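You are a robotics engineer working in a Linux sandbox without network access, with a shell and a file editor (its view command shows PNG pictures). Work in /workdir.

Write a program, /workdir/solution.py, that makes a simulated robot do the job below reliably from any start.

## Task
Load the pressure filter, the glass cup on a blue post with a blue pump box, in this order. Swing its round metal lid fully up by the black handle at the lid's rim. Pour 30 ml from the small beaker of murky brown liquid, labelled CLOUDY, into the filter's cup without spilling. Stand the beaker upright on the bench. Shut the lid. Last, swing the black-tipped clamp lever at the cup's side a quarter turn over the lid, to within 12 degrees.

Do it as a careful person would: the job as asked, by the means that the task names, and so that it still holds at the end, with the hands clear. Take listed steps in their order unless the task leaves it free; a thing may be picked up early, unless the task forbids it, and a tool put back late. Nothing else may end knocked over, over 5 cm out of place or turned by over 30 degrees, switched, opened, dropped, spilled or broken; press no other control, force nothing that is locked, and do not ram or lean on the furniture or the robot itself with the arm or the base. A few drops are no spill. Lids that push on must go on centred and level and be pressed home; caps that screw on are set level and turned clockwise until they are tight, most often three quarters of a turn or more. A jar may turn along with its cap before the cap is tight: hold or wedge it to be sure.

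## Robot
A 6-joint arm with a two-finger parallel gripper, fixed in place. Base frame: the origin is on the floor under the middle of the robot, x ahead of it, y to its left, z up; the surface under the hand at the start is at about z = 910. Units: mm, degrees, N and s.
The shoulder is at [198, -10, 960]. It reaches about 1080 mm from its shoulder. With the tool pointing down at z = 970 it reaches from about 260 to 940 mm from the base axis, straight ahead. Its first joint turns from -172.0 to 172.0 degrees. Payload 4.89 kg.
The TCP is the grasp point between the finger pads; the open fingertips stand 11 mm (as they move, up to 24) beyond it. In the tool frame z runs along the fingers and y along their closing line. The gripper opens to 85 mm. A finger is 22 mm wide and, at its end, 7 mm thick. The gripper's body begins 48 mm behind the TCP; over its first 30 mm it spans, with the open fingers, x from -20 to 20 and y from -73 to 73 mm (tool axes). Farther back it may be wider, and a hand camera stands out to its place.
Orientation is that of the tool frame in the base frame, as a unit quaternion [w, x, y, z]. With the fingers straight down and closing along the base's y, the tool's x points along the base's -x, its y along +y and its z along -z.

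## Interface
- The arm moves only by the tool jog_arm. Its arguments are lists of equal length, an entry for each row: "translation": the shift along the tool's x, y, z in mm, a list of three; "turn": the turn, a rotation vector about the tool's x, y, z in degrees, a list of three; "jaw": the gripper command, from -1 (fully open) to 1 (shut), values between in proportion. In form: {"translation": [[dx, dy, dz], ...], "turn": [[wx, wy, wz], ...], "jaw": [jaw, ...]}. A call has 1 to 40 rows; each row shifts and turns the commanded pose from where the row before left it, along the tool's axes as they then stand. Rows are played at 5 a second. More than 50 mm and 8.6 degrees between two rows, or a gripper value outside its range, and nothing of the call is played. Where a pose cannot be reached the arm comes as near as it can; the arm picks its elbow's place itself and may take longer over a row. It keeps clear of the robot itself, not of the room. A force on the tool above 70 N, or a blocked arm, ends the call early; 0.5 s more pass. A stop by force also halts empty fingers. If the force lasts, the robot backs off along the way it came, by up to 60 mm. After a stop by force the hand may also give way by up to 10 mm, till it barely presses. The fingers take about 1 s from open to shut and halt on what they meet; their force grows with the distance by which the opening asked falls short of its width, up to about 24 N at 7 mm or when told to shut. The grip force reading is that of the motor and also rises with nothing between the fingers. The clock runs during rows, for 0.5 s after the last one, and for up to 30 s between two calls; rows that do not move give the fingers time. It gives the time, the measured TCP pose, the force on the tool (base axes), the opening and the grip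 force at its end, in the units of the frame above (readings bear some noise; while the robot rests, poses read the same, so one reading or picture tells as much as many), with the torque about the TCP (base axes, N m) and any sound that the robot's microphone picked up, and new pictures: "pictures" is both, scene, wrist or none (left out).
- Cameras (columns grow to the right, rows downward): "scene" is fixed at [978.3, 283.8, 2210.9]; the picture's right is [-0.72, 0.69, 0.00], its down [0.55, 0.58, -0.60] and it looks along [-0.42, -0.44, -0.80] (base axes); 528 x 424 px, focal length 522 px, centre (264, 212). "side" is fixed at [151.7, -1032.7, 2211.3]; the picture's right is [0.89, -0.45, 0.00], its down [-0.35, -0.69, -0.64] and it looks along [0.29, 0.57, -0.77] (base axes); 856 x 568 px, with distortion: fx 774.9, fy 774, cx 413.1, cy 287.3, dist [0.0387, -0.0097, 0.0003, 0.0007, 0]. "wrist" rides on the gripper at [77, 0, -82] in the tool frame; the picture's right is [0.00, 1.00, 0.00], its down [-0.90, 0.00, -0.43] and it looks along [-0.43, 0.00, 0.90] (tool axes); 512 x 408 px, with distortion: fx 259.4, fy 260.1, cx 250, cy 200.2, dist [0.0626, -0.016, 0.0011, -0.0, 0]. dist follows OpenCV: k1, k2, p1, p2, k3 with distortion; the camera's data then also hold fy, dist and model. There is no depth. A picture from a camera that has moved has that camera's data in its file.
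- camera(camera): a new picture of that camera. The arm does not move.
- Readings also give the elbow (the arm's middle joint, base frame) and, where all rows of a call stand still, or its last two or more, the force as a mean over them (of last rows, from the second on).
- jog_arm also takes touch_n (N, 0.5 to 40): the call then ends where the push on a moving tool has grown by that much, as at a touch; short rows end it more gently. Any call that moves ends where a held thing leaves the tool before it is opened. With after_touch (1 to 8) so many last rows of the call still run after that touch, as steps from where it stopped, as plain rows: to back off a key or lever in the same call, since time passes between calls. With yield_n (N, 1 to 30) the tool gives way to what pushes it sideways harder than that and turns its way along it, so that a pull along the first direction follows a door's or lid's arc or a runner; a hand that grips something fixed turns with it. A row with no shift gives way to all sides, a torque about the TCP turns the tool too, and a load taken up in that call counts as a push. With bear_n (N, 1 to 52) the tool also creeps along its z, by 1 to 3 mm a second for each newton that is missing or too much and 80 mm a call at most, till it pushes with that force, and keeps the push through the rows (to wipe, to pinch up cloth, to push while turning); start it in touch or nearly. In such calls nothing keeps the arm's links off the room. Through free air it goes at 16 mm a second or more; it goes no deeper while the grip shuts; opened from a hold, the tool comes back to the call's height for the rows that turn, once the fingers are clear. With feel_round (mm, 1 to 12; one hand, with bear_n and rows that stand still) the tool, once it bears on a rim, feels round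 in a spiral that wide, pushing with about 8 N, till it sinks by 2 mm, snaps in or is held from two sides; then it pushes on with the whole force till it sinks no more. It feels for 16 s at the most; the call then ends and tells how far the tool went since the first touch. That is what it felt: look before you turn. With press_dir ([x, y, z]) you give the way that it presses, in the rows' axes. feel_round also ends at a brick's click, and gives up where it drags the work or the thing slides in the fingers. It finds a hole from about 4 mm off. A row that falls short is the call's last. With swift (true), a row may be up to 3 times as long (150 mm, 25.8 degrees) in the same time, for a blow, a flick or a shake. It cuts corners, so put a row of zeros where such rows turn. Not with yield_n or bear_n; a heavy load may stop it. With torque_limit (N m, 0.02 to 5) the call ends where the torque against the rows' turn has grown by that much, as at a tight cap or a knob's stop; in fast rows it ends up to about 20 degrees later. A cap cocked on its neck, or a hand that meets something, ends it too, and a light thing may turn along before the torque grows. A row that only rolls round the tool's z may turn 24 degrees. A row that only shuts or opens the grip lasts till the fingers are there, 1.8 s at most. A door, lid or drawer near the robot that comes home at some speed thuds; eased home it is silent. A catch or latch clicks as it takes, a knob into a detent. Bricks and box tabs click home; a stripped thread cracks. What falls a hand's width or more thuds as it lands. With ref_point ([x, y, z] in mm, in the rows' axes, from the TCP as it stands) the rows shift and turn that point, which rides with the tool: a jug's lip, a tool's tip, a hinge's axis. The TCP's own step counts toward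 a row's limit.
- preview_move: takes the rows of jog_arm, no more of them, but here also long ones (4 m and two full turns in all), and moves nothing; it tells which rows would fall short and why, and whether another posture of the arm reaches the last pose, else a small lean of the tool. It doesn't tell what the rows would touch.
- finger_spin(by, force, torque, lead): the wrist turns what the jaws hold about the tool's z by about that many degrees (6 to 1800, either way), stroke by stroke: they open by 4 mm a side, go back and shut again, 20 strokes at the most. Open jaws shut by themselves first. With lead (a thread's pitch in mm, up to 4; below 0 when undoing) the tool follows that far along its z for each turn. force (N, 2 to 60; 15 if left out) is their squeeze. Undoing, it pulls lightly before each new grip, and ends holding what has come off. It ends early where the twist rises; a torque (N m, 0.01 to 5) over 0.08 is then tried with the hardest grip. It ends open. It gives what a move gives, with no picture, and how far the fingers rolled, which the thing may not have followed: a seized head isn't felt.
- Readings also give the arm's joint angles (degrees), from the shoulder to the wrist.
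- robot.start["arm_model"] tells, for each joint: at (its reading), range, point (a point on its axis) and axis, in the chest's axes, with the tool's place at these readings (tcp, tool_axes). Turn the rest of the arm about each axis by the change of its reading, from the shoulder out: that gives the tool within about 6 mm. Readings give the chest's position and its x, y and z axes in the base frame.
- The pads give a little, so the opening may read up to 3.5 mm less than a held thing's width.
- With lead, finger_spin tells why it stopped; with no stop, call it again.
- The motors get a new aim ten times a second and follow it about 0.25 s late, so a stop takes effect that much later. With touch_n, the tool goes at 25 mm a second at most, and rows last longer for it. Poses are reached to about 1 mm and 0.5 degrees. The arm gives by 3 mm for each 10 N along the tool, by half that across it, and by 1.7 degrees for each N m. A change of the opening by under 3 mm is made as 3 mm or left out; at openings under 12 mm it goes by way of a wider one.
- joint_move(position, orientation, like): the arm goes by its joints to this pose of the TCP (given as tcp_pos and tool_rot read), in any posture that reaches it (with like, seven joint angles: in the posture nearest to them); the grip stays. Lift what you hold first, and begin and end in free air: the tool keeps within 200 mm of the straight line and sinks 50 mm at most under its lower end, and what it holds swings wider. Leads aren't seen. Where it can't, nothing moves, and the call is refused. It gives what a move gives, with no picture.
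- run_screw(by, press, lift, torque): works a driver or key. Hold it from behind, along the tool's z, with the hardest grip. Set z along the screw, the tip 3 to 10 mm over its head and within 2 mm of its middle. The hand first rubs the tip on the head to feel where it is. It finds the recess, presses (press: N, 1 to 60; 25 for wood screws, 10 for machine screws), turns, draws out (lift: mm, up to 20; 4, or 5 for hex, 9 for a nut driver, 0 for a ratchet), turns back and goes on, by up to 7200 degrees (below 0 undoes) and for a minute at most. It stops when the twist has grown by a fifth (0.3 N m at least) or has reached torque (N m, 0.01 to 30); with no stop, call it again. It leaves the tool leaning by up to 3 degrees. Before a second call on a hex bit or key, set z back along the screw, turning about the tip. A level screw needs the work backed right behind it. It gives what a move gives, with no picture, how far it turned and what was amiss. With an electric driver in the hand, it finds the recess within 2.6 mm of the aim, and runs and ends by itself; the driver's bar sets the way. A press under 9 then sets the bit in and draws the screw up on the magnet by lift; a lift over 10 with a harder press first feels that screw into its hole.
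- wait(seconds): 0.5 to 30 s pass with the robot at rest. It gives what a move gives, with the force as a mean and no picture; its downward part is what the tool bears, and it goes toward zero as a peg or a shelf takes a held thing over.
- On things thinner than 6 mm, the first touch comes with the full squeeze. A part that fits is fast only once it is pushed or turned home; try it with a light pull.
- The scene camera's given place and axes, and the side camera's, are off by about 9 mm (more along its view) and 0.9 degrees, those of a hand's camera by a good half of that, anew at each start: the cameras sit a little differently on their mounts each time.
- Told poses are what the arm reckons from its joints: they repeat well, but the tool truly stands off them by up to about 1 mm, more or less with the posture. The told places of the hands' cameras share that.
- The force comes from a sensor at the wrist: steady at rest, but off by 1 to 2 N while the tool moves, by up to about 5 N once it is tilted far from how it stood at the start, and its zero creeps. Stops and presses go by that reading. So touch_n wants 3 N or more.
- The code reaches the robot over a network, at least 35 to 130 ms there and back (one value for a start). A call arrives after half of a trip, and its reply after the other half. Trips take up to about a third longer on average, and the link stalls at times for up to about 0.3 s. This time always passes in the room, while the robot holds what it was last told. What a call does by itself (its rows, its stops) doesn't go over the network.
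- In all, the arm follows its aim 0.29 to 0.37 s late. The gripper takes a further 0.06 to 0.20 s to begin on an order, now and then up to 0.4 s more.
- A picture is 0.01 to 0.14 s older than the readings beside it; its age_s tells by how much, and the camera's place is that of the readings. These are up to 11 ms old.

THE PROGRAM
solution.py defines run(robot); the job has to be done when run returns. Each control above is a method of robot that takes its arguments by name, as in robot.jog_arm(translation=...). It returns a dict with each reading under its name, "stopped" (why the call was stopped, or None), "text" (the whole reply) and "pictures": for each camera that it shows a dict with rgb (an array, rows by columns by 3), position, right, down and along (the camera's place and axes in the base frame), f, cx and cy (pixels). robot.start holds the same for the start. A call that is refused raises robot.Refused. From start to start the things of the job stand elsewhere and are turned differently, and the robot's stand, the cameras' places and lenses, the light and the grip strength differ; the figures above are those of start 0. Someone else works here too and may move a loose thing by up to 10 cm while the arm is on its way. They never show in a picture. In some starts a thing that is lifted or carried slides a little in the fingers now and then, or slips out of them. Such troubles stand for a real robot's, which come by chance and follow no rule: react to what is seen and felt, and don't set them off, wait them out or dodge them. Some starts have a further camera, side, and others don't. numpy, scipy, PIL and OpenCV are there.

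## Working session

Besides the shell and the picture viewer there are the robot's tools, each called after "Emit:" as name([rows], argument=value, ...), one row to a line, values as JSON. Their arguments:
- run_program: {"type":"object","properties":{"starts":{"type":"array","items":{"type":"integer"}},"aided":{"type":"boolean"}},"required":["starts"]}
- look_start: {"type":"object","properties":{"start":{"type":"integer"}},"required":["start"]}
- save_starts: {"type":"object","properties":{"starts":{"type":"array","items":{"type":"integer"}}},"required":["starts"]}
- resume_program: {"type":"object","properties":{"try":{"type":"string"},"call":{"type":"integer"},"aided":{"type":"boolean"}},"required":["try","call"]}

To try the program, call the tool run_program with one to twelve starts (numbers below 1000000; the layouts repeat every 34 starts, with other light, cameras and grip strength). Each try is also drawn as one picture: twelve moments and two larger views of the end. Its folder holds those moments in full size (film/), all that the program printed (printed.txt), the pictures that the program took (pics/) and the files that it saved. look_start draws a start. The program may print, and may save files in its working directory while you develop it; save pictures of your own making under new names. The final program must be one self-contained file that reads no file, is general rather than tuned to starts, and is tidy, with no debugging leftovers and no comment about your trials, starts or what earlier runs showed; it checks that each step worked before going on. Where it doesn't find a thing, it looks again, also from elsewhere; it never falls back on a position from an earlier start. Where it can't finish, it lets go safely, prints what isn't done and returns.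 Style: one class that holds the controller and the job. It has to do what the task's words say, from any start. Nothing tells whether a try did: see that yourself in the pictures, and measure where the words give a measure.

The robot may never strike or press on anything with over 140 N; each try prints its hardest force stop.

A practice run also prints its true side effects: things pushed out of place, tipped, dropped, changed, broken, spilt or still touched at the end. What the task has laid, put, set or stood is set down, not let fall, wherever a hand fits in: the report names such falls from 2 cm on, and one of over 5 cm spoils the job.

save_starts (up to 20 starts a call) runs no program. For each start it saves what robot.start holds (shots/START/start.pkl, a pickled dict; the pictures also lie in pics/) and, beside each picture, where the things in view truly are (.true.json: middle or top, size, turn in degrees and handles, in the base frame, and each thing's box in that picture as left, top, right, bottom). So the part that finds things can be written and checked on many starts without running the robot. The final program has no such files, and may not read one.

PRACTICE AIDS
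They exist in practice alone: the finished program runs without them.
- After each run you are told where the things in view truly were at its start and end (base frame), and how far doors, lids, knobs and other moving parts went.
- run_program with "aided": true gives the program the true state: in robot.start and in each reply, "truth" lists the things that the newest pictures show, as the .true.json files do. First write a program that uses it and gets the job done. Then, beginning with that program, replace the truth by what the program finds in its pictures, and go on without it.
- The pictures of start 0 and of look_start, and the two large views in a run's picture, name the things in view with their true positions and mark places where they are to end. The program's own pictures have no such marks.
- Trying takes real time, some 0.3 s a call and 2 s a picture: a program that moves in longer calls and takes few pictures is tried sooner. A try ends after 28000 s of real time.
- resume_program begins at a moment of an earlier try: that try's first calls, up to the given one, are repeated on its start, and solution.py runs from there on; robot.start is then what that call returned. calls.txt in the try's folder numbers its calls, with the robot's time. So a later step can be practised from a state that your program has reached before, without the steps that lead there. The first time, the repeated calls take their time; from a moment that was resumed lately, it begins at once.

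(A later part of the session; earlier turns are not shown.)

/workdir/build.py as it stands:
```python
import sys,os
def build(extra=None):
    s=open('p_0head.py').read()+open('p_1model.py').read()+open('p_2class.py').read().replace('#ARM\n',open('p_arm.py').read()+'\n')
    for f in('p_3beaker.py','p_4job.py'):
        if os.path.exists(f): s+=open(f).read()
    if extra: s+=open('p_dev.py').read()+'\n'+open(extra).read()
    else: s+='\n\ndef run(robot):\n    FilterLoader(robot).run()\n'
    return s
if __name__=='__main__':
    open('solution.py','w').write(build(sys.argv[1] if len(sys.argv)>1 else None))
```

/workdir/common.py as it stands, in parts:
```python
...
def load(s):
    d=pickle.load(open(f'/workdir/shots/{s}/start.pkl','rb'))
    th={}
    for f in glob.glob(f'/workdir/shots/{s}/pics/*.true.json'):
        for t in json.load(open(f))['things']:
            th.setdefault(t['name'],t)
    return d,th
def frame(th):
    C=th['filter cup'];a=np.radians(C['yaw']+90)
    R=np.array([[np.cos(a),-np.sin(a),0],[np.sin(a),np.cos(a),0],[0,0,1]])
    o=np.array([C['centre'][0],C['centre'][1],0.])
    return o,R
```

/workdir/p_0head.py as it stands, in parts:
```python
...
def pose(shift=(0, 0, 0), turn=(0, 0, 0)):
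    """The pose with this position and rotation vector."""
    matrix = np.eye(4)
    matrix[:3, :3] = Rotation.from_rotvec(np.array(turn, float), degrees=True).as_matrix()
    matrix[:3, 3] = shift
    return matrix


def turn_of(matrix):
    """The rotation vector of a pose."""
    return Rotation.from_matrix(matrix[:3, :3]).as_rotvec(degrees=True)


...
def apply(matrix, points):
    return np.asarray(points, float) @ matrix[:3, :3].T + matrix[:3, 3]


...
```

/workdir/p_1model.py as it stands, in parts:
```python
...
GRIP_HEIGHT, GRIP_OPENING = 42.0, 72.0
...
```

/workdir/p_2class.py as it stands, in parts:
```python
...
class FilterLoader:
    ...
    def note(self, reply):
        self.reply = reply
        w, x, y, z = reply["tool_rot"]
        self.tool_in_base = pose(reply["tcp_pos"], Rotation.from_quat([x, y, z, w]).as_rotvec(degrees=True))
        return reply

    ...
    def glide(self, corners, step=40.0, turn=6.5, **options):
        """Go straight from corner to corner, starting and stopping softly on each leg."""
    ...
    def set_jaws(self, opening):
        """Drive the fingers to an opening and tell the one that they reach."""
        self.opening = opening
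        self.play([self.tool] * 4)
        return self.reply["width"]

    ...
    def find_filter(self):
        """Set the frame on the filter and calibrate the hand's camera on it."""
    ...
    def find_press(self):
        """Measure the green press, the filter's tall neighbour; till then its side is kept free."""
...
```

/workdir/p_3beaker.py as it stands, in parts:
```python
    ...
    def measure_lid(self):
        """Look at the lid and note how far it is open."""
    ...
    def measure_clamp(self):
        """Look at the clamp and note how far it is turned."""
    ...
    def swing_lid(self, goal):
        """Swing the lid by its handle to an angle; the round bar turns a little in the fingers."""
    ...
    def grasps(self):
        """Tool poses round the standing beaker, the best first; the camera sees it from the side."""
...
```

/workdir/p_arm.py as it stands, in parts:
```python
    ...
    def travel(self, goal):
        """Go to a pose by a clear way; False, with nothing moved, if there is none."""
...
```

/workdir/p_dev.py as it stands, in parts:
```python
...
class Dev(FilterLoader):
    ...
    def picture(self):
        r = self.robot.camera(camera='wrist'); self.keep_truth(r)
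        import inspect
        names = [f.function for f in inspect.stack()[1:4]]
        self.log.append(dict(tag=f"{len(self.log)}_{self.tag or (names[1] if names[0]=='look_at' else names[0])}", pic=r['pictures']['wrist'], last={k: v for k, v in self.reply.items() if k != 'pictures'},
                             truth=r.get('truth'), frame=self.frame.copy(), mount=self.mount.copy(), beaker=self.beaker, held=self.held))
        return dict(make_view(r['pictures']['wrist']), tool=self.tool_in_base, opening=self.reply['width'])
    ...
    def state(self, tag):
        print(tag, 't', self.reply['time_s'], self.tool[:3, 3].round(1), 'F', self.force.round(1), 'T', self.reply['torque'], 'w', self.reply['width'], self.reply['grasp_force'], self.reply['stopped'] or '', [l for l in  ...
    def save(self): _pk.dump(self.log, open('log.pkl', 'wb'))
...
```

```bash
cd /workdir && cat p_1model.py p_2class.py
```

```text
# The shapes of the apparatus.  A look says how an edge shows in a picture.
HINGE, LID_SWING = np.array([68.0, 0, 240]), 100.0
BAR = np.array([-57.7, 0, 264.3])
KNOB = np.array([0, -63.1, 262.0])
CUP_RIM = 229.0
LID = [drum(0, 0, 230.4, 240, 49.7, "any"), rod(BAR - (0, 16, 0), BAR + (0, 16, 0), 4.3, "dark"),
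       box((43, -11, 236), (68, 11, 243))]
for hand_side in (-1, 1):
    LID += [rod((-39.9, 22 * hand_side, 240), (-53.1, 22 * hand_side, 258), 4.3, "dark"),
            rod((-53.1, 22 * hand_side, 258), BAR + (0, 16 * hand_side, 0), 4.3)]
CLAMP = [box((-17.3, -66.9, 250), (17.3, -59.3, 272.3), 2, "dark"), box((-29, -69, 242), (8, -57, 250))]
STAND = [box((-49.6, 62, 4), (98.4, 159.4, 114), 7, "blue"),
         box((58, -17.8, 4), (85.7, 17.8, 232.2), 3, "blue"),
         drum(0, 0, 176.3, 176.5, 37.9, "pale"), drum(0, 0, 156, 174, 54), drum(0, -63, 160, 245, 6),
         box((-8, -71, 158), (8, -50, 170)), rod((68, -23, 240), (68, 23, 240), 3),
         rod((60, 112, 112), (66, 100, 210), 5), rod((66, 100, 210), (70, 17, 215), 5),
         box((-82, 118, 50), (-50, 133, 70)), box((-80, -79, 0), (121, 170, 4))]
CUP = [drum(0, 0, 174, CUP_RIM, 45)]
PRESS = [box((-130, -115, 0), (100, 115, 12.5), 2, "green"),
         box((-41, -99.5, 113), (80, 99.5, 131), 2, "green"), box((-5, -112, 335), (47, 112, 385)),
         drum(20, -88, 5, 360, 10.6, "any"), drum(20, 88, 5, 360, 10.6, "any"), drum(20, 0, 128, 160, 60),
         rod((-45, 0, 135), (-103, 0, 122), 6), drum(20, 0, 241, 275, 50), drum(20, 0, 270, 450, 20),
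         drum(20, 0, 445, 470, 95), drum(-60, 0, 455, 535, 14)]
BENCH = [box((-290, -1100, -900), (330, 2600, 0))]
ROOM = [box((316, -1100, 0), (400, 2600, 1500)), box((265, -1100, 335), (316, 2600, 430)),
        box((235, -310, 440), (316, -190, 600)), box((30, 110, 635), (316, 2600, 1500)),
        box((-200, -1100, 0), (316, -340, 300)), box((-120, -1100, 0), (316, -400, 450)),
        box((-290, -340, 0), (316, -120, 150)), box((-290, 600, 0), (316, 2600, 45)),
        box((-230, 780, 0), (316, 2600, 420))]
UNSEEN = [box((-140, 320, 0), (316, 2600, 560))]
BEAKER_HEIGHT, BEAKER_RIM, BEAKER_WIDTH = 71.8, 27.5, 53.0
BEAKER_BALLS = np.array([(*point, 6.0) for height in (6, 26, 46, 67) for point in circle(22, height, 12)[0]])
BENCH_HEIGHT = 910.0
GRIP_HEIGHT, GRIP_OPENING = 42.0, 72.0
CAMERA = np.array([77.0, 0, -82])
MOUNT_SPREAD = [5, 5, 5, 0.6, 0.6, 0.6]


def filter_solids(lid=0.0, clamp=0.0):
    return (STAND + moved(about(HINGE, (0, lid, 0)), LID) + moved(about(KNOB, (0, 0, -clamp)), CLAMP))


def hand_balls(opening):
    """Balls (x, y, z, radius) in the tool's frame that cover the gripper and its camera."""
    half = opening / 2
    tip = np.interp(opening, [0, 30, 50, 70, 85], [24, 23, 20.5, 16, 11])
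    elbow = np.interp(opening, [0, 50, 85], [50, 57, 62])
    balls = [(0, 0, -70, 24), (0, 0, -100, 39), (0, 0, -125, 41), (-50, 0, -85, 21),
             (-50, 0, -110, 21), (84, 0, -97, 26), (58, 0, -112, 16)]
    for side in (-1, 1):
        balls += [(x, side * (half + 3.5), tip - back, 4.5) for x in (-7, 7) for back in (4, 12, 22, 32)]
        balls += [(0, side * (half + 11), tip - 28, 9), (0, side * (half + 14), tip - 45, 14),
                  (0, side * (half + 14 + elbow) / 2, tip / 2 - 58, 15), (0, side * elbow, -78, 14),
                  (0, side * 30, -72, 22), (0, side * 38, -95, 18)]
    return np.array(balls, float)


def between(start, end, step=20.0, turn=4.0):
    """Poses along the straight way from one pose to another, without the first."""
    swing = turn_of(np.linalg.inv(start) @ end)
    shift = end[:3, 3] - start[:3, 3]
    count = int(np.ceil(max(np.linalg.norm(shift) / step, np.linalg.norm(swing) / turn, 1e-6)))
    return [pose(shift * part) @ start @ pose(turn=swing * part)
            for part in np.arange(1, count + 1) / count]


def densify(poses, step=20.0, turn=4.0):
    return [poses[0]] + [each for start, end in zip(poses, poses[1:])
                         for each in between(start, end, step, turn)]


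def beaker_edges(eye):
    """The bright rings of the beaker: its whole rim and the near side of its foot."""
    rim, foot = circle(BEAKER_RIM, BEAKER_HEIGHT, 64), circle(25.9, 2.0, 64)
    near = foot[0][:, :2] @ unit(eye[:2]) > 10
    points, tangents = np.r_[rim[0], foot[0][near]], np.r_[rim[1], foot[1][near]]
    return points, unit(np.cross(tangents, points - eye)), np.array(["line"] * len(points))


class Trouble(Exception):
    """A step could not be done."""


class FilterLoader:
    """The controller and the job."""

    def __init__(self, robot):
        self.robot = robot
        self.frame = pose((0, 0, BENCH_HEIGHT))
        self.mount = np.zeros(6)
        self.opening = 85.0
        self.fixed = []
        self.lid = self.clamp = 0.0
        self.beaker = None
        self.held = None
        self.note(robot.start)
        self.read_arm_model()

    # Readings and motion

    def note(self, reply):
        self.reply = reply
        w, x, y, z = reply["tool_rot"]
        self.tool_in_base = pose(reply["tcp_pos"], Rotation.from_quat([x, y, z, w]).as_rotvec(degrees=True))
        return reply

    @property
    def tool(self):
        return np.linalg.inv(self.frame) @ self.tool_in_base

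    @property
    def force(self):
        return self.frame[:3, :3].T @ self.reply["contact_force"]

    def play(self, poses, **options):
        """Run through the poses, a row to each; False if the arm was stopped or fell short."""
        for first in range(0, len(poses), 40):
            chunk = [self.tool] + list(poses[first:first + 40])
            steps = [np.linalg.inv(a) @ b for a, b in zip(chunk, chunk[1:])]
            self.note(self.robot.jog_arm(
                translation=[step[:3, 3].tolist() for step in steps],
                turn=[turn_of(step).tolist() for step in steps],
                jaw=[1 - 2 * self.opening / 85] * len(steps), **options))
            miss = np.linalg.inv(self.tool) @ chunk[-1]
            if (self.reply["stopped"] or np.linalg.norm(miss[:3, 3]) > 15
                    or np.linalg.norm(turn_of(miss)) > 5):
                return False
        return True

    def glide(self, corners, step=40.0, turn=6.5, **options):
        """Go straight from corner to corner, starting and stopping softly on each leg."""
        poses, start = [], self.tool
        for end in corners:
            swing, shift = turn_of(np.linalg.inv(start) @ end), end[:3, 3] - start[:3, 3]
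            count = int(max(np.linalg.norm(shift) / step, np.linalg.norm(swing) / turn)) + 3
            speeds = np.minimum(np.minimum(np.arange(count), np.arange(count)[::-1]) + 0.6, 2.1)
            poses += [pose(shift * part) @ start @ pose(turn=swing * part)
                      for part in np.cumsum(speeds) / speeds.sum()]
            start = end
        return self.play(poses, **options)

    def set_jaws(self, opening):
        """Drive the fingers to an opening and tell the one that they reach."""
        self.opening = opening
        self.play([self.tool] * 4)
        return self.reply["width"]

    # The arm's shape, and ways that keep it clear

#ARM
    # Seeing

    def picture(self):
        """A new view of the hand's camera."""
        view = make_view(self.robot.camera(camera="wrist")["pictures"]["wrist"])
        return dict(view, tool=self.tool_in_base, opening=self.reply["width"])

    def eye(self, view, mount=None):
        """The camera's pose in the filter's frame; the hand's camera is set right by its mount."""
        mount = self.mount if mount is None else mount
        told = np.linalg.inv(self.frame) @ view["eye"]
        return told @ pose(mount[:3], mount[3:]) if "tool" in view else told

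    def behind_hand(self, view, points):
        """Which of the points the gripper hides in this view."""
        if "tool" not in view:
            return np.zeros(points.shape[:-1], bool)
        eye = self.eye(view)
        if "cover" not in view:
            balls = hand_balls(view["opening"])
            balls = balls[balls[:, 2] > -72]
            centres = apply(np.linalg.inv(self.frame) @ view["tool"], balls[:, :3])
            sizes = view["focal"][0] * balls[:, 3] / np.linalg.norm(centres - eye[:3, 3], axis=1)
            view["cover"] = np.zeros(view["rgb"].shape[:2], np.float32)
            for pixel, size in zip(project(view, eye, centres), sizes):
                cv2.circle(view["cover"], [int(k) for k in pixel], int(size + 9), 1.0, -1)
        return ~(sample(view["cover"], project(view, eye, points)) < 0.5)

    @staticmethod
    def viewpoint(target, heading, pitch, reach):
        """The tool's pose from which its camera has the target in the picture's free upper half."""
        return hand(target, heading, pitch) @ pose(-CAMERA - reach * np.array([-0.26, 0, 0.966]))

    def look_at(self, target, choices):
        """A view from the first (heading, pitch, reach) that the arm can take, or None."""
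        for choice in choices:
            goal = self.viewpoint(target, *choice)
            if self.clearance([goal], self.obstacles())[0] > 12 and self.travel(goal):
                return self.picture()
        return None

    def fit(self, views, edges, place, spread, reaches, calibrate=False):
        """Fit a model's edges to views.

        `edges(eye)` gives them in the model's frame and `place(values)` the model's pose, with the
        values expected to lie within `spread` of zero.  Returns that pose and the share of the
        edges in sight that it explains.  With `calibrate` the camera's mount is fitted as well.
        """
        count = len(spread)
        spread = np.r_[spread, MOUNT_SPREAD if calibrate else []]
        values = np.r_[np.zeros(count), self.mount if calibrate else []]

        def eyes(values):
            back = np.linalg.inv(place(values[:count]))
            return [back @ self.eye(view, values[count:] if calibrate else None) for view in views]

        def misses(values):
            return np.concatenate([
                ((project(view, eye, points) - pixels) * normals).sum(1)
                for view, eye, (points, pixels, normals) in zip(views, eyes(values), matches)])

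        for reach in reaches:
            matches, in_sight = [], 0
            for view, eye in zip(views, eyes(values)):
                points, outward, looks = edges(eye[:3, 3])
                seen, found, pixels, normals = snap_to_edges(view, eye, points, outward, looks, reach)
                free = ~self.behind_hand(view, apply(place(values[:count]), points))
                matches.append((points[found & free], pixels[found & free], normals[found & free]))
                in_sight += np.sum(seen & free)
            if sum(len(match[0]) for match in matches) < 8:
                return place(values[:count]), 0.0
            for _ in range(4):
                miss = misses(values)
                slopes = np.array([(misses(values + step) - miss) / 0.01
                                   for step in 0.01 * np.eye(len(values))]).T
                weights = 0.3 / (1 + (miss / max(0.25 * reach, 0.7)) ** 2)
                values = values - np.linalg.solve(
                    slopes.T @ (slopes * weights[:, None]) + np.diag(spread ** -2.0),
                    slopes.T @ (weights * miss) + values / spread ** 2)
        if calibrate:
            self.mount = values[count:]
        return place(values[:count]), np.sum(np.abs(misses(values)) < 1.2) / in_sight

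    def match_colours(self, views, solids, place, shifts):
        """For each shift of a model at a place, how well its coloured outlines show in the views."""
        scores = np.zeros(len(shifts))
        for view in views:
            eye = self.eye(view)
            points, outward, looks = outline(solids, apply(np.linalg.inv(place), eye[:3, 3]), 8)
            for look in set(looks) & set(view["maps"]):
                rim, out = points[looks == look], outward[looks == look]
                width = 3.5 if look == "dark" else 7.0
                inner, outer = (apply(place, rim + k * width * out) + shifts[:, None] for k in (-1, 1))
                contrast = (sample(view["maps"][look], project(view, eye, inner))
                            - sample(view["maps"][look], project(view, eye, outer)))
                scores += np.nan_to_num(contrast * ~self.behind_hand(view, outer)).mean(1)
        return scores / len(views)

    def patches(self, view, look, height, least_area):
        """The places, at a height, and areas of the patches of one colour that aren't the arm."""
        eye, mask = self.eye(view), (view["maps"][look] > 0.5).astype(np.uint8)
        _, _, (centres,), radii = self.arm([self.tool])
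        for pixel, reach, radius in zip(project(view, eye, centres),
                                        np.linalg.norm(centres - eye[:3, 3], axis=1), radii):
            if np.isfinite(pixel).all() and reach > 300:
                size = view["focal"][0] * (radius + 35) / reach
                cv2.circle(mask, [int(k) for k in pixel], int(size), 0, -1)
        _, _, stats, middles = cv2.connectedComponentsWithStats(mask)
        found = []
        for pixels, middle in zip(stats[1:, cv2.CC_STAT_AREA], middles[1:]):
            spot = ray_to_level(view, eye, middle, height) if pixels > 30 else None
            if spot is not None:
                area = pixels * (np.linalg.norm(spot - eye[:3, 3]) / view["focal"][0]) ** 2
                if area > least_area and 300 < np.linalg.norm(apply(self.frame, spot)[:2]) < 1250:
                    found.append((spot, area))
        return sorted(found, key=lambda patch: -patch[1])

    def match_model(self, views, solids, anchor, spot, headings, span):
        """The best pose and score of a model whose anchor point lies near a spot."""
        steps = np.arange(-span, span + 1, 5.0)
        shifts = np.array([(x, y, 0) for x in steps for y in steps])
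        best = (None, -1.0)
        for heading in headings:
            place = pose((*spot[:2], 0), (0, 0, heading)) @ pose((-anchor[0], -anchor[1], 0))
            scores = self.match_colours(views, solids, place, shifts)
            if scores.max() > best[1]:
                best = (pose(shifts[scores.argmax()]) @ place, scores.max())
        return best

    # Finding the apparatus

    def survey(self, bearing):
        """Look out from high up and close to the robot, in the base frame's direction `bearing`."""
        here = self.tool[:3, 3]
        bearings = np.linspace(np.degrees(np.arctan2(here[1], here[0])), bearing, 4)
        radii = np.linspace(np.hypot(*here[:2]), 400, 4)
        corners = [pose(turn=(0, 0, b)) @ hand((r, 0, 500), 0, 72) for b, r in zip(bearings, radii)]
        swung = abs(bearings[-1] - bearings[0]) > 50
        if not self.glide(corners[1:] if swung else corners[-1:]):
            raise Trouble("the arm could not take its lookout")
        return self.picture()

    def find_filter(self):
        """Set the frame on the filter and calibrate the hand's camera on it."""
        hints = [patch for picture in self.robot.start["pictures"].values()
                 for patch in self.patches(make_view(picture), "blue", 70, 5000)]
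        hints.sort(key=lambda hint: -sum(np.linalg.norm(hint[0] - other[0]) < 120 for other in hints))
        bearings = [np.degrees(np.arctan2(spot[1], spot[0])) for spot, _ in hints[:1]]
        solids = filter_solids()
        for bearing in bearings + [0, 40, -40, 80, -80]:
            view = self.survey(bearing - 8)
            for spot, _ in self.patches(view, "blue", 80, 4000)[:3]:
                place, score = self.match_model([view], solids, (24, 110), spot, range(0, 360, 10), 40)
                if score < 0.5:
                    continue
                place, share = self.fit([view], lambda eye: outline(solids, eye),
                                        lambda v: place @ pose((v[0], v[1], 0), (0, 0, v[2])),
                                        [15, 15, 8], (8, 5, 3))
                if share > 0.4:
                    self.frame = self.frame @ place
                    self.fixed = BENCH + ROOM + UNSEEN
                    self.views = [view]
                    return self.calibrate()
        raise Trouble("the pressure filter was not found")

    def find_press(self):
        """Measure the green press, the filter's tall neighbour; till then its side is kept free."""
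        for y in (300, 420, 180):
            view = self.look_over(y)
            for spot, _ in [] if view is None else self.patches(view, "green", 20, 5000)[:2]:
                place, score = self.match_model([view], PRESS, (-30, 0), spot, [0], 100)
                if score < 0.2:
                    continue
                place, share = self.fit([view], lambda eye: outline(PRESS, eye),
                                        lambda v: place @ pose((v[0], v[1], 0)), [10, 10], (6, 3))
                if share > 0.35:
                    self.fixed = BENCH + ROOM + moved(place, PRESS)
                    return view
        raise Trouble("the bench beside the filter could not be made out")

    def look_over(self, y):
        """A view down on a stretch of the bench from above its front edge, or None."""
        for x, height, pitch in ((-215, 380, 80), (-260, 360, 72), (-320, 340, 65)):
            if self.travel(hand((x, y, height), 0, pitch)):
                return self.picture()
        return None

    def calibrate(self):
        """Fit the filter's frame and the camera's mount to close views from several sides."""
        solids = filter_solids()
        for heading, pitch, reach in ((0, 68, 250), (-40, 50, 230), (0, 35, 225), (45, 50, 220)):
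            view = self.look_at((0, 0, 225), [(heading * k, pitch - d, reach) for k in (1, 0.6) for d in (0, 10, -10)])
            if view is not None:
                self.views.append(view)
                place, share = self.fit(self.views, lambda eye: outline(solids, eye),
                                        lambda v: pose(v[:3], (0, 0, v[3])), [10, 10, 3, 4],
                                        (12, 7, 4, 2.5), calibrate=True)
                self.frame = self.frame @ place
        if len(self.views) < 4 or share < 0.5:
            raise Trouble("the pressure filter could not be measured")
```

```bash
cd /workdir && cat p_arm.py p_3beaker.py p_dev.py x1.py; cat fake.py logs.py showlog.py common.py
```

```text
    def read_arm_model(self):
        """Keep the arm's lengths and its joints' limits."""
        model = self.robot.start["arm_model"]
        used = [i for i, axis in enumerate(model["axis"]) if np.any(axis)]
        foot, shoulder, elbow, wrist1, wrist2, _ = np.array(model["point"])[used]
        side, along = np.array(model["axis"])[used[1]], np.array(model["tool_axes"])[2]
        self.foot = foot + self.robot.start["chest position"]
        self.limits = np.array(model["range"])[used]
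        self.offsets = [(point - foot) @ side for point in (shoulder, elbow, wrist2)]
        self.lengths = [np.linalg.norm(np.cross(elbow - shoulder, side)), np.linalg.norm(wrist1 - elbow),
                        np.linalg.norm(np.cross(model["tcp"] - wrist2, along)), (model["tcp"] - wrist2) @ along]

    def arm(self, poses):
        """For each tool pose: whether it is in reach, the joint angles, and balls round the links."""
        poses = self.frame @ np.array(poses)
        upper, fore, link, tool = self.lengths
        up, along = np.array([0.0, 0, 1]), poses[:, :3, 2]
        wrist3 = poses[:, :3, 3] - tool * along
        x, y, _ = (wrist3 - self.foot).T
        swing = np.arctan2(y, x) - np.arcsin(np.minimum(self.offsets[2] / np.hypot(x, y), 1))
        out = np.c_[np.cos(swing), np.sin(swing), 0 * swing]
        side = np.cross(up, out)
        lead = unit(np.cross(along, side))
        wrist2 = wrist3 - link * lead
        forward, high = ((wrist2 - self.foot) * out).sum(1), wrist2[:, 2] - self.foot[2]
        bend = np.arccos(((forward ** 2 + high ** 2 - upper ** 2 - fore ** 2) / (2 * upper * fore)).clip(-1, 1))
        lean = np.arctan2(forward, high) - np.arctan2(fore * np.sin(bend), upper + fore * np.cos(bend))
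        joints = np.degrees(np.c_[
            swing, lean, bend, lean + bend + np.arctan2(lead[:, 2], (lead * out).sum(1)),
            np.arccos((side * along).sum(1)),
            np.arctan2((lead * poses[:, :3, 1]).sum(1), -(lead * poses[:, :3, 0]).sum(1))])
        spare = np.array([5, 5, 12, 5, 15, 5])
        fine = ((joints > self.limits[:, 0] + spare) & (joints < self.limits[:, 1] - spare)).all(1)
        fine &= (joints[:, 4] > 25) & (np.hypot(x, y) > 220)
        shoulder = self.foot + self.offsets[0] * side
        raised = shoulder + upper * (np.sin(lean)[:, None] * out + np.cos(lean)[:, None] * up)
        elbow = raised + (self.offsets[1] - self.offsets[0]) * side
        wrist1 = wrist2 + (self.offsets[1] - self.offsets[2]) * side
        spans = [(shoulder, raised, 8, 62), (elbow, wrist1, 10, 48), (wrist1 - 20 * side, wrist2, 5, 47),
                 (wrist2 - 20 * lead, wrist3, 5, 47), (wrist3 - 20 * along, wrist3 + 45 * along, 3, 46),
                 (wrist3 + 65 * along, wrist3 + 90 * along, 2, 43)]
        centres = np.concatenate([np.linspace(a, b, count, axis=1) for a, b, count, _ in spans], 1)
        radii = np.concatenate([[radius] * count for _, _, count, radius in spans])
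        return fine, joints, apply(np.linalg.inv(self.frame), centres), radii

    def obstacles(self, lid=True, beaker=True):
        """What the arm keeps clear of, if need be without the thing that it is to handle."""
        solids = self.fixed + CUP + STAND + moved(about(KNOB, (0, 0, -self.clamp)), CLAMP)
        if lid:
            solids += moved(about(HINGE, (0, self.lid, 0)), LID)
        if beaker and self.beaker is not None and self.held is None:
            solids += [drum(*self.beaker[:2], 0, BEAKER_HEIGHT, 28)]
        return solids

    def clearance(self, poses, solids, opening=None, held=None):
        """For each tool pose, the least gap of arm, hand and load; far below 0 if out of reach."""
        poses = np.array(poses)
        balls = hand_balls(self.opening if opening is None else opening)
        if held is not None:
            balls = np.r_[balls, np.c_[apply(held, BEAKER_BALLS[:, :3]), BEAKER_BALLS[:, 3]]]
        fine, _, centres, radii = self.arm(poses)
        centres = np.concatenate([centres, balls[:, :3] @ poses[:, :3, :3].transpose(0, 2, 1)
                                  + poses[:, None, :3, 3]], 1)
        gaps = (distance(centres, solids) - np.r_[radii + 3, balls[:, 3]]).min(1)
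        return np.where(fine, gaps, -999.0)

    def route(self, start, goal, held=None, opening=None):
        """The corners of a clear way from one pose to another, or None; a load stays upright."""
        solids, random = self.obstacles(), np.random.default_rng(0)
        gaps = self.clearance([start, goal], solids, opening, held)

        def clear(a, b):
            poses = np.array([a] + between(a, b, 10 if margin < 20 else 20, 3))
            wanted = np.full(len(poses), float(margin))
            for end, gap in zip((start, goal), gaps):
                away = np.linalg.norm(poses[:, :3, 3] - end[:3, 3], axis=1)
                wanted = np.minimum(wanted, gap - max(0.2 * gap, 1) + 0.004 * margin * away)
            return (np.abs(np.diff(self.arm(poses)[1], axis=0)).max() < 25
                    and np.all(self.clearance(poses[::-4], solids, opening, held) >= wanted[::-4])
                    and np.all(self.clearance(poses, solids, opening, held) >= wanted))

        for margin, rounds in ((28, 150), (14, 400), (7, 600)):
            if clear(start, goal):
                return [goal]
            trees = [[start]], [[goal]]
            for attempt in range(rounds):
                tree, other = trees[attempt % 2], trees[1 - attempt % 2]
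                branch = tree[random.integers(len(tree))]
                shift = random.normal((-0.5, 0, 0.6), 0.8) * random.choice([30, 60, 110])
                via = about(branch[-1][:3, 3], (0, 0, random.normal(0, 14))) @ branch[-1]
                via = pose(shift) @ via @ pose(turn=(0, random.normal(0, 8) if held is None else 0, 0))
                if not clear(branch[-1], via):
                    continue
                tree.append(branch + [via])
                near = sorted(other, key=lambda way: np.linalg.norm(way[-1][:3, 3] - via[:3, 3]))
                for way in near[:2] + other[:1]:
                    if clear(via, way[-1]):
                        corners = (tree[-1] + way[::-1])[::-1 if attempt % 2 else 1]
                        kept = [0]
                        while kept[-1] < len(corners) - 1:
                            kept.append(next(k for k in range(len(corners) - 1, kept[-1], -1)
                                             if k == kept[-1] + 1 or clear(corners[kept[-1]], corners[k])))
                        return [corners[k] for k in kept[1:]]
        return None

    def travel(self, goal):
        """Go to a pose by a clear way; False, with nothing moved, if there is none."""
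        if self.clearance([goal], self.obstacles(), held=self.held)[0] < 2:
            return False
        corners = self.route(self.tool, goal, self.held)
        if corners is None:
            return False
        pace = {} if self.held is None else dict(step=28.0, turn=6.0)
        if not self.glide(corners, **pace):
            raise Trouble(f"the arm did not get through on its way ({self.reply['stopped']})")
        return True

    # The lid and the clamp

    def joint_angle(self, views, parts, pivot, axis, span):
        """The angle within a span at which a part with a black handle shows best in the views."""
        def place(angle):
            return about(pivot, np.multiply(axis, angle))

        angles = np.arange(span[0], span[1] + 1, 3.0)
        scores = [self.match_colours(views, parts, place(angle), np.zeros((1, 3)))[0] for angle in angles]
        coarse = angles[int(np.argmax(scores))]
        fitted, share = self.fit(views, lambda eye: outline(parts, eye, 2.5),
                                 lambda v: place(coarse + v[0]), [5.0], (5, 3))
        return turn_of(fitted) @ axis if share > 0.35 else None

    def measure_lid(self):
        """Look at the lid and note how far it is open."""
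        for choices in ([(0, 40, 260), (0, 50, 260)], [(25, 45, 250), (15, 35, 280)], [(-25, 45, 250)]):
            view = self.look_at((20, 0, 285), choices)
            angle = None if view is None else self.joint_angle([view], LID, HINGE, (0, 1, 0), (-3, 105))
            if angle is not None:
                self.lid = float(np.clip(angle, 0, LID_SWING))
                return angle
        raise Trouble("the lid could not be made out")

    def measure_clamp(self):
        """Look at the clamp and note how far it is turned."""
        for choices in ([(0, 80, 190), (0, 70, 190)], [(25, 70, 190), (25, 60, 190)], [(-25, 65, 190)]):
            view = self.look_at(KNOB, choices)
            angle = None if view is None else self.joint_angle([view], CLAMP, KNOB, (0, 0, -1), (-12, 102))
            if angle is not None:
                self.clamp = float(angle)
                return angle
        raise Trouble("the clamp could not be made out")

    def take_handle(self, grip, opening, thickness):
        """Slide the fingers over a handle and shut them; False, and back out, if it isn't between."""
        self.set_jaws(opening)
        if not self.travel(grip @ pose((0, 0, -45))):
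            raise Trouble("there is no clear way to a handle")
        if self.glide([grip], step=15, touch_n=10) and abs(self.set_jaws(0) - thickness) < 4:
            return True
        self.leave_handle(opening)
        return False

    def leave_handle(self, opening):
        self.set_jaws(opening)
        self.glide([self.tool @ pose((0, 0, -45))], step=20)

    def swing_lid(self, goal):
        """Swing the lid by its handle to an angle; the round bar turns a little in the fingers."""
        def grip(angle, shut_pitch, open_pitch, roll):
            pitch = np.interp(angle, [0, LID_SWING], [shut_pitch, open_pitch])
            return hand(apply(about(HINGE, (0, angle, 0)), BAR), 0, pitch, roll) @ pose((0, 0, -11))

        def room(style):
            path = [grip(angle, *style) for angle in np.linspace(0, LID_SWING, 11)]
            path += [end @ pose((0, 0, -45)) for end in (path[0], path[-1])]
            return min(self.clearance(path, self.obstacles(lid=False), 22).min(), 10)

        style = max(((shut, lifted, roll) for lifted in (65, 60, 55, 50, 45) for shut in (25, 35, 45)
                     for roll in (90, -90)), key=room)
        if room(style) < 2:
            raise Trouble("the lid's handle is out of reach")
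        if not self.take_handle(grip(self.lid, *style), 22, 7.5):
            return
        slow = np.sign(goal - self.lid) * min(8.0, abs(goal - self.lid) / 2)
        angles = np.r_[np.linspace(self.lid, self.lid + slow / 2, 4)[1:],
                       np.linspace(self.lid + slow / 2, goal - slow, 24)[1:],
                       np.linspace(goal - slow, goal, 9)[1:]]
        self.play([grip(angle, *style) for angle in angles])
        self.lid = float(np.clip(goal, 0, LID_SWING))
        self.leave_handle(22)

    def swing_clamp(self, goal):
        """Turn the clamp by its black tip to an angle."""
        def grip(angle, heading, pitch):
            return about(KNOB, (0, 0, -angle)) @ hand(KNOB, heading, pitch) @ pose((0, 0, -16))

        def room(style):
            path = [grip(angle, *style) for angle in np.linspace(0, 90, 7)]
            path += [end @ pose((0, 0, -45)) for end in (path[0], path[-1])]
            return min(self.clearance(path, self.fixed, 26).min(), 20)

        style = max(((heading, pitch) for pitch in (90, 80, 100, 70, 110) for heading in (0, 180)), key=room)
        if room(style) < 2:
            raise Trouble("the clamp is out of reach")
        if not self.take_handle(grip(self.clamp, *style), 26, 6.5):
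            return
        self.play([grip(angle, *style) for angle in np.linspace(self.clamp, goal, 24)[1:]])
        self.clamp = goal
        self.leave_handle(26)

    # The beaker

    def fit_standing(self, views, spot, reaches=(10, 6, 3)):
        """The place of a beaker that stands near a spot, and the share of its rings that shows."""
        place, share = self.fit(views, beaker_edges, lambda v: pose((spot[0] + v[0], spot[1] + v[1], 0)),
                                [10, 10], reaches)
        return place[:3, 3], share

    def grasps(self):
        """Tool poses round the standing beaker, the best first; the camera sees it from the side."""
        styles = [(heading, pitch) for pitch in (45, 50, 55, 60, 65) for heading in range(-105, 106, 3)]
        poses = [hand(self.beaker + (0, 0, GRIP_HEIGHT), *style) for style in styles]
        solids = self.obstacles(beaker=False)
        gaps = np.min([self.clearance([pose((0, 0, lift)) @ each @ pose((0, 0, -back)) for each in poses],
                                      solids, GRIP_OPENING) for lift, back in ((0, 0), (0, 45), (25, 0))], 0)
        merit = [min(gap, 20) - 0.25 * abs(pitch - 52) - 0.05 * abs(heading)
                 for gap, (heading, pitch) in zip(gaps, styles)]
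        return [poses[k] for k in np.argsort(merit)[::-1] if gaps[k] > 4]

    def pour_pose(self, tilt, heading, held):
        """The tool's pose that tips the beaker away from the hand, with its lip low in the cup's mouth."""
        facing = np.linalg.inv(held)[:3, 2]
        sag = min(BEAKER_HEIGHT * np.cos(np.radians(tilt)), 36 / np.tan(np.radians(max(tilt, 1))))
        beaker = (pose(turn=(0, 0, heading)) @ pose((-12, 0, CUP_RIM + 13 + max(sag, 0)), (0, tilt, 0))
                  @ pose((-BEAKER_RIM, 0, -BEAKER_HEIGHT), (0, 0, -np.degrees(np.arctan2(facing[1], facing[0])))))
        return pose((-8, 0, 0)) @ beaker @ np.linalg.inv(held)


import pickle as _pk, time as _tm
class Dev(FilterLoader):
    def __init__(self, robot):
        self.log = []; self.tag = ''; self.T = {}
        super().__init__(robot)
        self.keep_truth(robot.start)
    def keep_truth(self, r):
        for t in r.get('truth') or []: self.T[t['name']] = t
    def picture(self):
        r = self.robot.camera(camera='wrist'); self.keep_truth(r)
        import inspect
        names = [f.function for f in inspect.stack()[1:4]]
        self.log.append(dict(tag=f"{len(self.log)}_{self.tag or (names[1] if names[0]=='look_at' else names[0])}", pic=r['pictures']['wrist'], last={k: v for k, v in self.reply.items() if k != 'pictures'},
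                             truth=r.get('truth'), frame=self.frame.copy(), mount=self.mount.copy(), beaker=self.beaker, held=self.held))
        return dict(make_view(r['pictures']['wrist']), tool=self.tool_in_base, opening=self.reply['width'])
    def fit(self, views, *a, **k):
        p, s = super().fit(views, *a, **k)
        if VERB: print('  fit', len(views), p[:3, 3].round(1), turn_of(p).round(1), round(s, 2))
        return p, s
    def state(self, tag):
        print(tag, 't', self.reply['time_s'], self.tool[:3, 3].round(1), 'F', self.force.round(1), 'T', self.reply['torque'], 'w', self.reply['width'], self.reply['grasp_force'], self.reply['stopped'] or '', [l for l in self.reply['text'].split('\n') if 'sound' in l or 'reach' in l or 'hear' in l])
    def save(self): _pk.dump(self.log, open('log.pkl', 'wb'))
VERB = True
def run(robot):
    d=Dev(robot)
    try:
        t=_tm.time();d.find_filter();d.find_press()
        print('frame',d.frame[:3,3].round(1),turn_of(d.frame).round(2),'mount',d.mount.round(2),_tm.time()-t)
        B=apply(np.linalg.inv(d.frame),d.T['small beaker']['centre']);d.beaker=np.r_[B[:2],0]
        d.tag='near'
        print(d.look_at(B,[(h,p,230) for p in (70,60,80) for h in (0,20,-20,40)]) is not None)
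        print(d.look_at(B,[(h,p,190) for p in (50,60,70) for h in (20,40,0,-20)]) is not None)
    finally: d.save()
import pickle,numpy as np,time,sys
from common import load,frame
import build
G={};exec(build.build(),G);globals().update({k:v for k,v in G.items() if not k.startswith('__')})
def loader(s):
    d,th=load(s);r=type('r',(),{'start':d})();L=FilterLoader(r);o,R=frame(th);F=np.eye(4);F[:3,:3]=R;F[:3,3]=o+[0,0,910]
    return L,th,F
from fake import *
from showlog import montage
from scipy.spatial.transform import Rotation
import cv2
def getviews(run,F=None,mount=None):
    Lg=pickle.load(open(f'runs/{run}/log.pkl','rb'));s=int(run.split('start')[1])
    L,th,Ft=loader(s%34);L.frame=Lg[-1].get('frame',Ft) if F is None else F;L.mount=np.array(mount) if mount is not None else Lg[-1]['mount']
    V={}
    for e in Lg:
        L.note(e['last']);V[e['tag']]=dict(make_view(e['pic']),tool=L.tool_in_base,opening=e['last']['width'],raw=e['pic']['rgb'],e=e)
    L.fixed=BENCH+ROOM+moved(pose((0,460,0)),PRESS)
    return L,V,th,Ft
def overlay(L,v,pts,sc=1.,col=(0,0,255),im=None,eye=None):
    if im is None: im=cv2.resize(v['raw'][:,:,::-1],None,fx=sc,fy=sc,interpolation=cv2.INTER_CUBIC)
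    for a in project(v,L.eye(v) if eye is None else eye,pts):
        if np.isfinite(a).all(): cv2.circle(im,tuple(((a+.5)*sc).clip(-99,9999).astype(int).tolist()),1,col,-1)
    return im
import pickle,sys,cv2,numpy as np
def montage(ims,cols,name):
    H=max(i.shape[0] for i in ims);W=max(i.shape[1] for i in ims)
    rows=(len(ims)+cols-1)//cols
    out=np.zeros((H*rows,W*cols,3),np.uint8)
    for k,i in enumerate(ims):
        out[k//cols*H:k//cols*H+i.shape[0],k%cols*W:k%cols*W+i.shape[1]]=i
    cv2.imwrite(name,out)
if __name__=='__main__':
    L=pickle.load(open(sys.argv[1],'rb'))
    cols=int(sys.argv[2]); sc=float(sys.argv[3]); tags=sys.argv[4:]
    ims=[]
    for e in L:
        if tags and e['tag'] not in tags: continue
        im=cv2.resize(e['pic']['rgb'][:,:,::-1],None,fx=sc,fy=sc,interpolation=cv2.INTER_CUBIC if sc>1 else cv2.INTER_AREA)
        cv2.putText(im,e['tag'],(5,20),0,0.6,(0,255,255),2); ims.append(im)
    montage(ims,cols,'v/m.png')
import pickle,json,glob,numpy as np
def load(s):
    d=pickle.load(open(f'/workdir/shots/{s}/start.pkl','rb'))
    th={}
    for f in glob.glob(f'/workdir/shots/{s}/pics/*.true.json'):
        for t in json.load(open(f))['things']:
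            th.setdefault(t['name'],t)
    return d,th
def frame(th):
    C=th['filter cup'];a=np.radians(C['yaw']+90)
    R=np.array([[np.cos(a),-np.sin(a),0],[np.sin(a),np.cos(a),0],[0,0,1]])
    o=np.array([C['centre'][0],C['centre'][1],0.])
    return o,R
```

```bash
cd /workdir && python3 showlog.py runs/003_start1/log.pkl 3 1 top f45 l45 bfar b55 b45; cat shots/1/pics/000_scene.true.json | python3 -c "
import json,sys
for t in json.load(sys.stdin)['things']: print({k:v for k,v in t.items() if k!='box'})"
```

```text
{'name': 'lid of the pressure filter', 'centre': [619.0, 230.0, 1147.0], 'handles': [[562.0, 230.0, 1174.0]], 'moves': 'turns', 'axis': [0.0, 1.0, 0.0], 'pivot': [688.0, 230.0, 1150.0], 'now': -0.0, 'shut_open': [0.0, 100.0]}
{'name': 'small beaker', 'centre': [439.0, 660.0, 946.0], 'size': [57.0, 54.0, 72.0], 'yaw': 76.0, 'tilt': 0, 'foot_top_z': [910.0, 982.0]}
{'name': 'filter cup', 'centre': [620.0, 230.0, 1109.0], 'size': [92.0, 88.0, 60.0], 'yaw': -90.0, 'tilt': 0, 'foot_top_z': [1078.0, 1139.0]}
{'name': 'extraction bench worktop', 'top': [638.0, 975.0, 910.0], 'size': [3637.0, 596.0], 'yaw': -90.0}
{'name': 'lid clamp of the pressure filter', 'centre': [615.0, 167.0, 1164.0], 'handles': [[620.0, 167.0, 1172.0]], 'moves': 'turns', 'axis': [0.0, 0.0, -1.0], 'pivot': [620.0, 167.0, 1155.0], 'now': 0.0, 'shut_open': [0.0, 90.0]}
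{'name': 'head of the copper still', 'centre': [600.0, -241.0, 1204.0], 'handles': [[497.0, -230.0, 1188.0]], 'moves': 'turns', 'axis': [0.0, 1.0, 0.0], 'pivot': [713.0, -230.0, 1162.0], 'now': -0.0, 'shut_open': [0.0, 92.0]}
```

View /workdir/v/m.png

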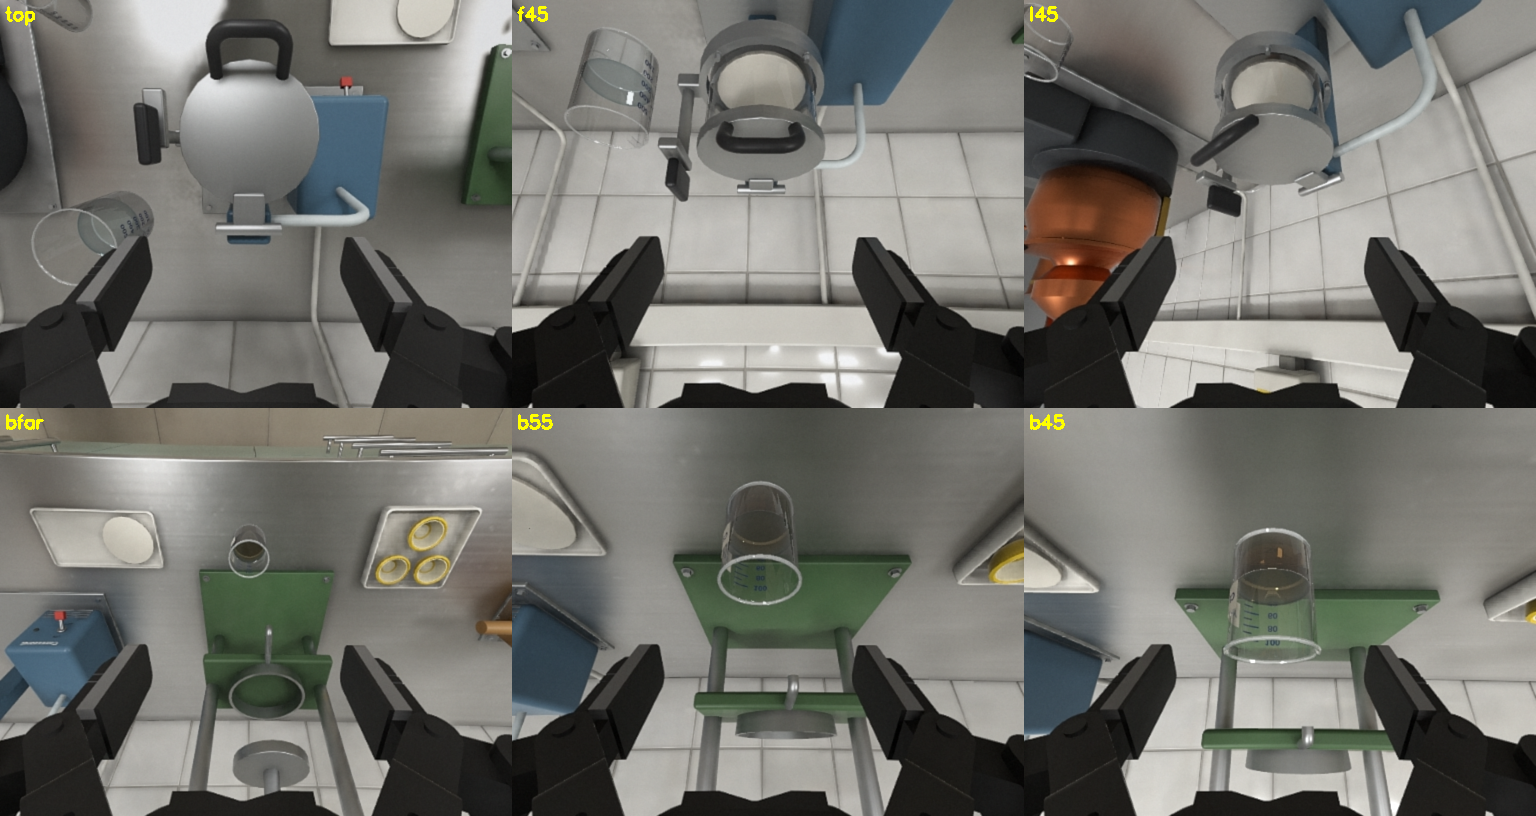

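```bash
cd /workdir && sed -i 's/min(gap, 20) - 0.25 \* abs(pitch - 52) - 0.05 \* abs(heading)/min(gap, 14) - 0.6 * (pitch - 45) - 0.04 * abs(heading)/' p_3beaker.py && cat >> p_dev.py <<'EOF'
def _dump(d, name='state.pkl'):
    _pk.dump({k: v for k, v in d.__dict__.items() if k not in ('robot', 'log', 'views', 'reply')}, open(name, 'wb'))
def resumed(robot, path):
    d = Dev.__new__(Dev); d.__dict__.update(_pk.load(open(path, 'rb'))); d.robot = robot; d.log = []; d.note(robot.start); return d
EOF
cat > x2.py <<'EOF'
def run(robot):
    global VERB
    d=Dev(robot)
    try:
        VERB=False
        t=_tm.time();d.find_filter();d.find_press()
        print('frame',d.frame[:3,3].round(1),turn_of(d.frame).round(2),'mount',d.mount.round(2),_tm.time()-t)
        VERB=True
        B=apply(np.linalg.inv(d.frame),d.T['small beaker']['centre']);d.beaker=np.r_[B[:2],0]
        print('lid',d.measure_lid(),'clamp',d.measure_clamp())
        old=d.play
        def play(p,**k):
            r=old(p,**k); d.state('  play %d'%len(p)); return r
        d.play=play
        d.swing_lid(100)
        print('lid',d.measure_lid(),d.T['lid of the pressure filter']['now'])
        g=d.grasps()[0]
        d.set_jaws(GRIP_OPENING)
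        print(d.travel(g@pose((0,0,-60))))
        d.tag='pre';d.picture()
        d.glide([g],step=15);d.tag='at';d.picture()
        d.set_jaws(0);d.tag='shut';d.picture()
        d.held=np.linalg.inv(d.tool)@pose(d.beaker)
        d.glide([pose((0,0,40))@d.tool],step=15);d.tag='up';d.picture()
        del d.play
        _dump(d)
    finally: d.save()
EOF
python3 build.py x2.py
```

```text
(no output)
```

Emit:
run_program(starts=[1], aided=true)

```text
start 1: the program ran to its end; ended at 84 s after 34 calls; force stops 0; side effects: beaker is still touched; picture: runs/005_start1/film.png
truly, at the start (base frame, mm): lid of the pressure filter middle [619.0, 230.0, 1147.0], turned to -0.0 degrees (shut 0.0, open 100.0); small beaker middle [439.0, 660.0, 946.0], turned 76.0 degrees; filter cup middle [620.0, 230.0, 1109.0], turned -90.0 degrees; extraction bench worktop top [638.0, 975.0, 910.0], turned -90.0 degrees; lid clamp of the pressure filter middle [615.0, 167.0, 1164.0], turned to 0.0 degrees (shut 0.0, open 90.0); head of the copper still middle [600.0, -241.0, 1204.0], turned to -0.0 degrees (shut 0.0, open 92.0)
truly, at the end (base frame, mm): lid of the pressure filter middle [697.0, 230.0, 1218.0], turned to 100.0 degrees (shut 0.0, open 100.0); small beaker middle [439.0, 660.0, 986.0], turned 74.0 degrees; filter cup middle [620.0, 230.0, 1109.0], turned -90.0 degrees; extraction bench worktop top [638.0, 975.0, 910.0], turned -90.0 degrees; lid clamp of the pressure filter middle [615.0, 167.0, 1164.0], turned to 0.0 degrees (shut 0.0, open 90.0); filter pad middle [441.0, 471.0, 916.0], turned 90.0 degrees; lemon peel middle [478.0, 891.0, 926.0], turned 90.0 degrees; filter pad tray middle [441.0, 430.0, 914.0], turned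 90.0 degrees; lemon peel middle [418.0, 920.0, 926.0], turned -176.0 degrees; peel dish middle [450.0, 920.0, 920.0], turned 90.0 degrees; platen of the peel press middle [640.0, 690.0, 1192.0], slid to 0.0 (shut 0.0, open 100.0); lemon peel middle [477.0, 951.0, 926.0], turned 137.0 degrees; pump switch of the pressure filter middle [551.0, 355.0, 971.0], turned to -0.0 degrees (shut 0.0, open 50.0); top right extraction bench drawer middle [574.0, 975.0, 787.0], slid to 0.0 (shut 0.0, open 475.0); handwheel of the peel press middle [624.0, 690.0, 1376.0], turned to 0.0 degrees (shut 0.0, open 1080.0); crank of the resin mill middle [560.0, 1089.0, 1003.0], turned to 0.0 degrees (shut 0.0, open 360.0)
truly, parts that move: lid of the pressure filter turns from 0 (shut) to 100 (open) degrees: -0 at the start, -0 to 100 on the way, 100 at the end; lid clamp of the pressure filter turns from 0 (shut) to 90 (open) degrees: 0 at the start, 0 to 0 on the way, 0 at the end; head of the copper still turns from 0 (shut) to 92 (open) degrees: -0 at the start, -0 to -0 on the way, -0 at the end; pump switch of the pressure filter turns from 0 (shut) to 50 (open) degrees: -0 at the start, -0 to -0 on the way, -0 at the end; power dial of the extraction isolator turns from 0 (shut) to 90 (open) degrees: 90 at the start, 90 to 90 on the way, 90 at the end; platen of the peel press slides from 0 (shut) to 100 (open) mm: 0 at the start, 0 to 0 on the way, 0 at the end; handwheel of the peel press turns from 0 (shut) to 1080 (open) degrees: 0 at the start, 0 to 0 on the way, 0 at the end; top right extraction bench drawer slides from 0 (shut) to 475 (open) mm: 0 at the start, 0 to 0 on the way, 0 at the end
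frame [620.4 230.6 910.4] [0.   0.   0.12] mount [ 0.34  7.28 -0.33  0.22  0.29 -0.25] 161.23620128631592
  fit 1 [ 0.7  0.  -0.2] [ 0.  -0.2  0. ] 0.89
  fit 1 [ 1. -0.  0.] [ 0.   0.  -0.9] 0.87
lid -0.1766986406355739 clamp 0.9235890968324371
  play 4 t 43.8 [ 10.6 -62.7 366.8] F [-0.2 -0.2  0.3] T [0.04, -0.01, 0.01] w 21.6 0.1  []
  play 21 t 48.8 [-109.3    0.5  288.4] F [-3.2 -1.8  1.7] T [0.15, 0.09, 0.2] w 21.6 0.1  []
  play 6 t 51.5 [-6.750e+01  2.000e-01  2.692e+02] F [-3.2 -1.6  1.8] T [0.11, 0.1, 0.17] w 21.6 0.1  []
  play 4 t 53.6 [-6.760e+01  2.000e-01  2.689e+02] F [-3.5 -1.3  1.9] T [0.34, 0.19, 0.04] w 8.8 39.0  []
  play 34 t 61.1 [107.8  -0.4 369. ] F [-6.  -5.7 -0.5] T [0.24, 0.07, -0.69] w 9.1 38.9  []
  play 4 t 63.2 [107.7  -0.4 369.1] F [-0.1 -0.2  1.4] T [0.04, 0.02, 0.01] w 22.1 0.0  []
  play 5 t 64.9 [ 90.5   1.4 410.1] F [-1.  -0.2  0.5] T [0.05, -0.08, -0.01] w 22.1 0.0  []
  play 17 t 69.0 [-1.037e+02  2.000e-01  4.006e+02] F [-1.7 -1.1  1.4] T [0.13, 0.03, 0.09] w 22.4 0.0  []
  fit 1 [-157.6    0.   346.4] [ 0.  99.4  0. ] 0.63
lid 99.42908068509269 100.0
  play 4 t 72.1 [-1.036e+02  4.000e-01  4.002e+02] F [-1.8 -0.7  1.2] T [0.1, -0.01, 0.05] w 72.3 0.0  []
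  play 22 t 77.3 [-221.6  428.6   83.5] F [-1.9 -0.6  1.9] T [0.07, 0.06, 0.03] w 72.0 0.1  []
True
  play 6 t 79.4 [-181.1  430.3   41. ] F [-1.7 -0.9  1.6] T [0.11, 0.03, 0.07] w 72.0 0.1  []
  play 4 t 81.6 [-181.3  430.2   41.1] F [-1.6 -1.   2. ] T [0.14, 0.05, 0.08] w 54.1 37.6  []
  play 5 t 83.4 [-181.2  430.3   81.6] F [-2.3 -0.8 -0.5] T [0.1, -0.11, 0.04] w 53.3 35.8  []
```

```bash
cd /workdir && cat runs/005_start1/calls.txt | cut -c1-150 | tail -22; python3 -c "
import pickle
print([e['tag'] for e in pickle.load(open('runs/005_start1/log.pkl','rb'))])"; python3 showlog.py runs/005_start1/log.pkl 3 1 6_measure_lid 7_measure_clamp 8_measure_lid 9_pre 10_at 12_up
```

```text
13 37.6 s jog_arm
14 37.6 s camera
15 40.8 s jog_arm
16 40.9 s camera
17 43.8 s jog_arm
18 48.8 s jog_arm
19 51.5 s jog_arm
20 53.6 s jog_arm
21 61.1 s jog_arm
22 63.2 s jog_arm
23 64.9 s jog_arm
24 69.0 s jog_arm
25 69.1 s camera
26 72.1 s jog_arm
27 77.3 s jog_arm
28 77.4 s camera
29 79.4 s jog_arm
30 79.4 s camera
31 81.6 s jog_arm
32 81.7 s camera
33 83.4 s jog_arm
34 83.5 s camera
['0_survey', '1_calibrate', '2_calibrate', '3_calibrate', '4_calibrate', '5_look_over', '6_measure_lid', '7_measure_clamp', '8_measure_lid', '9_pre', '10_at', '11_shut', '12_up']
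```

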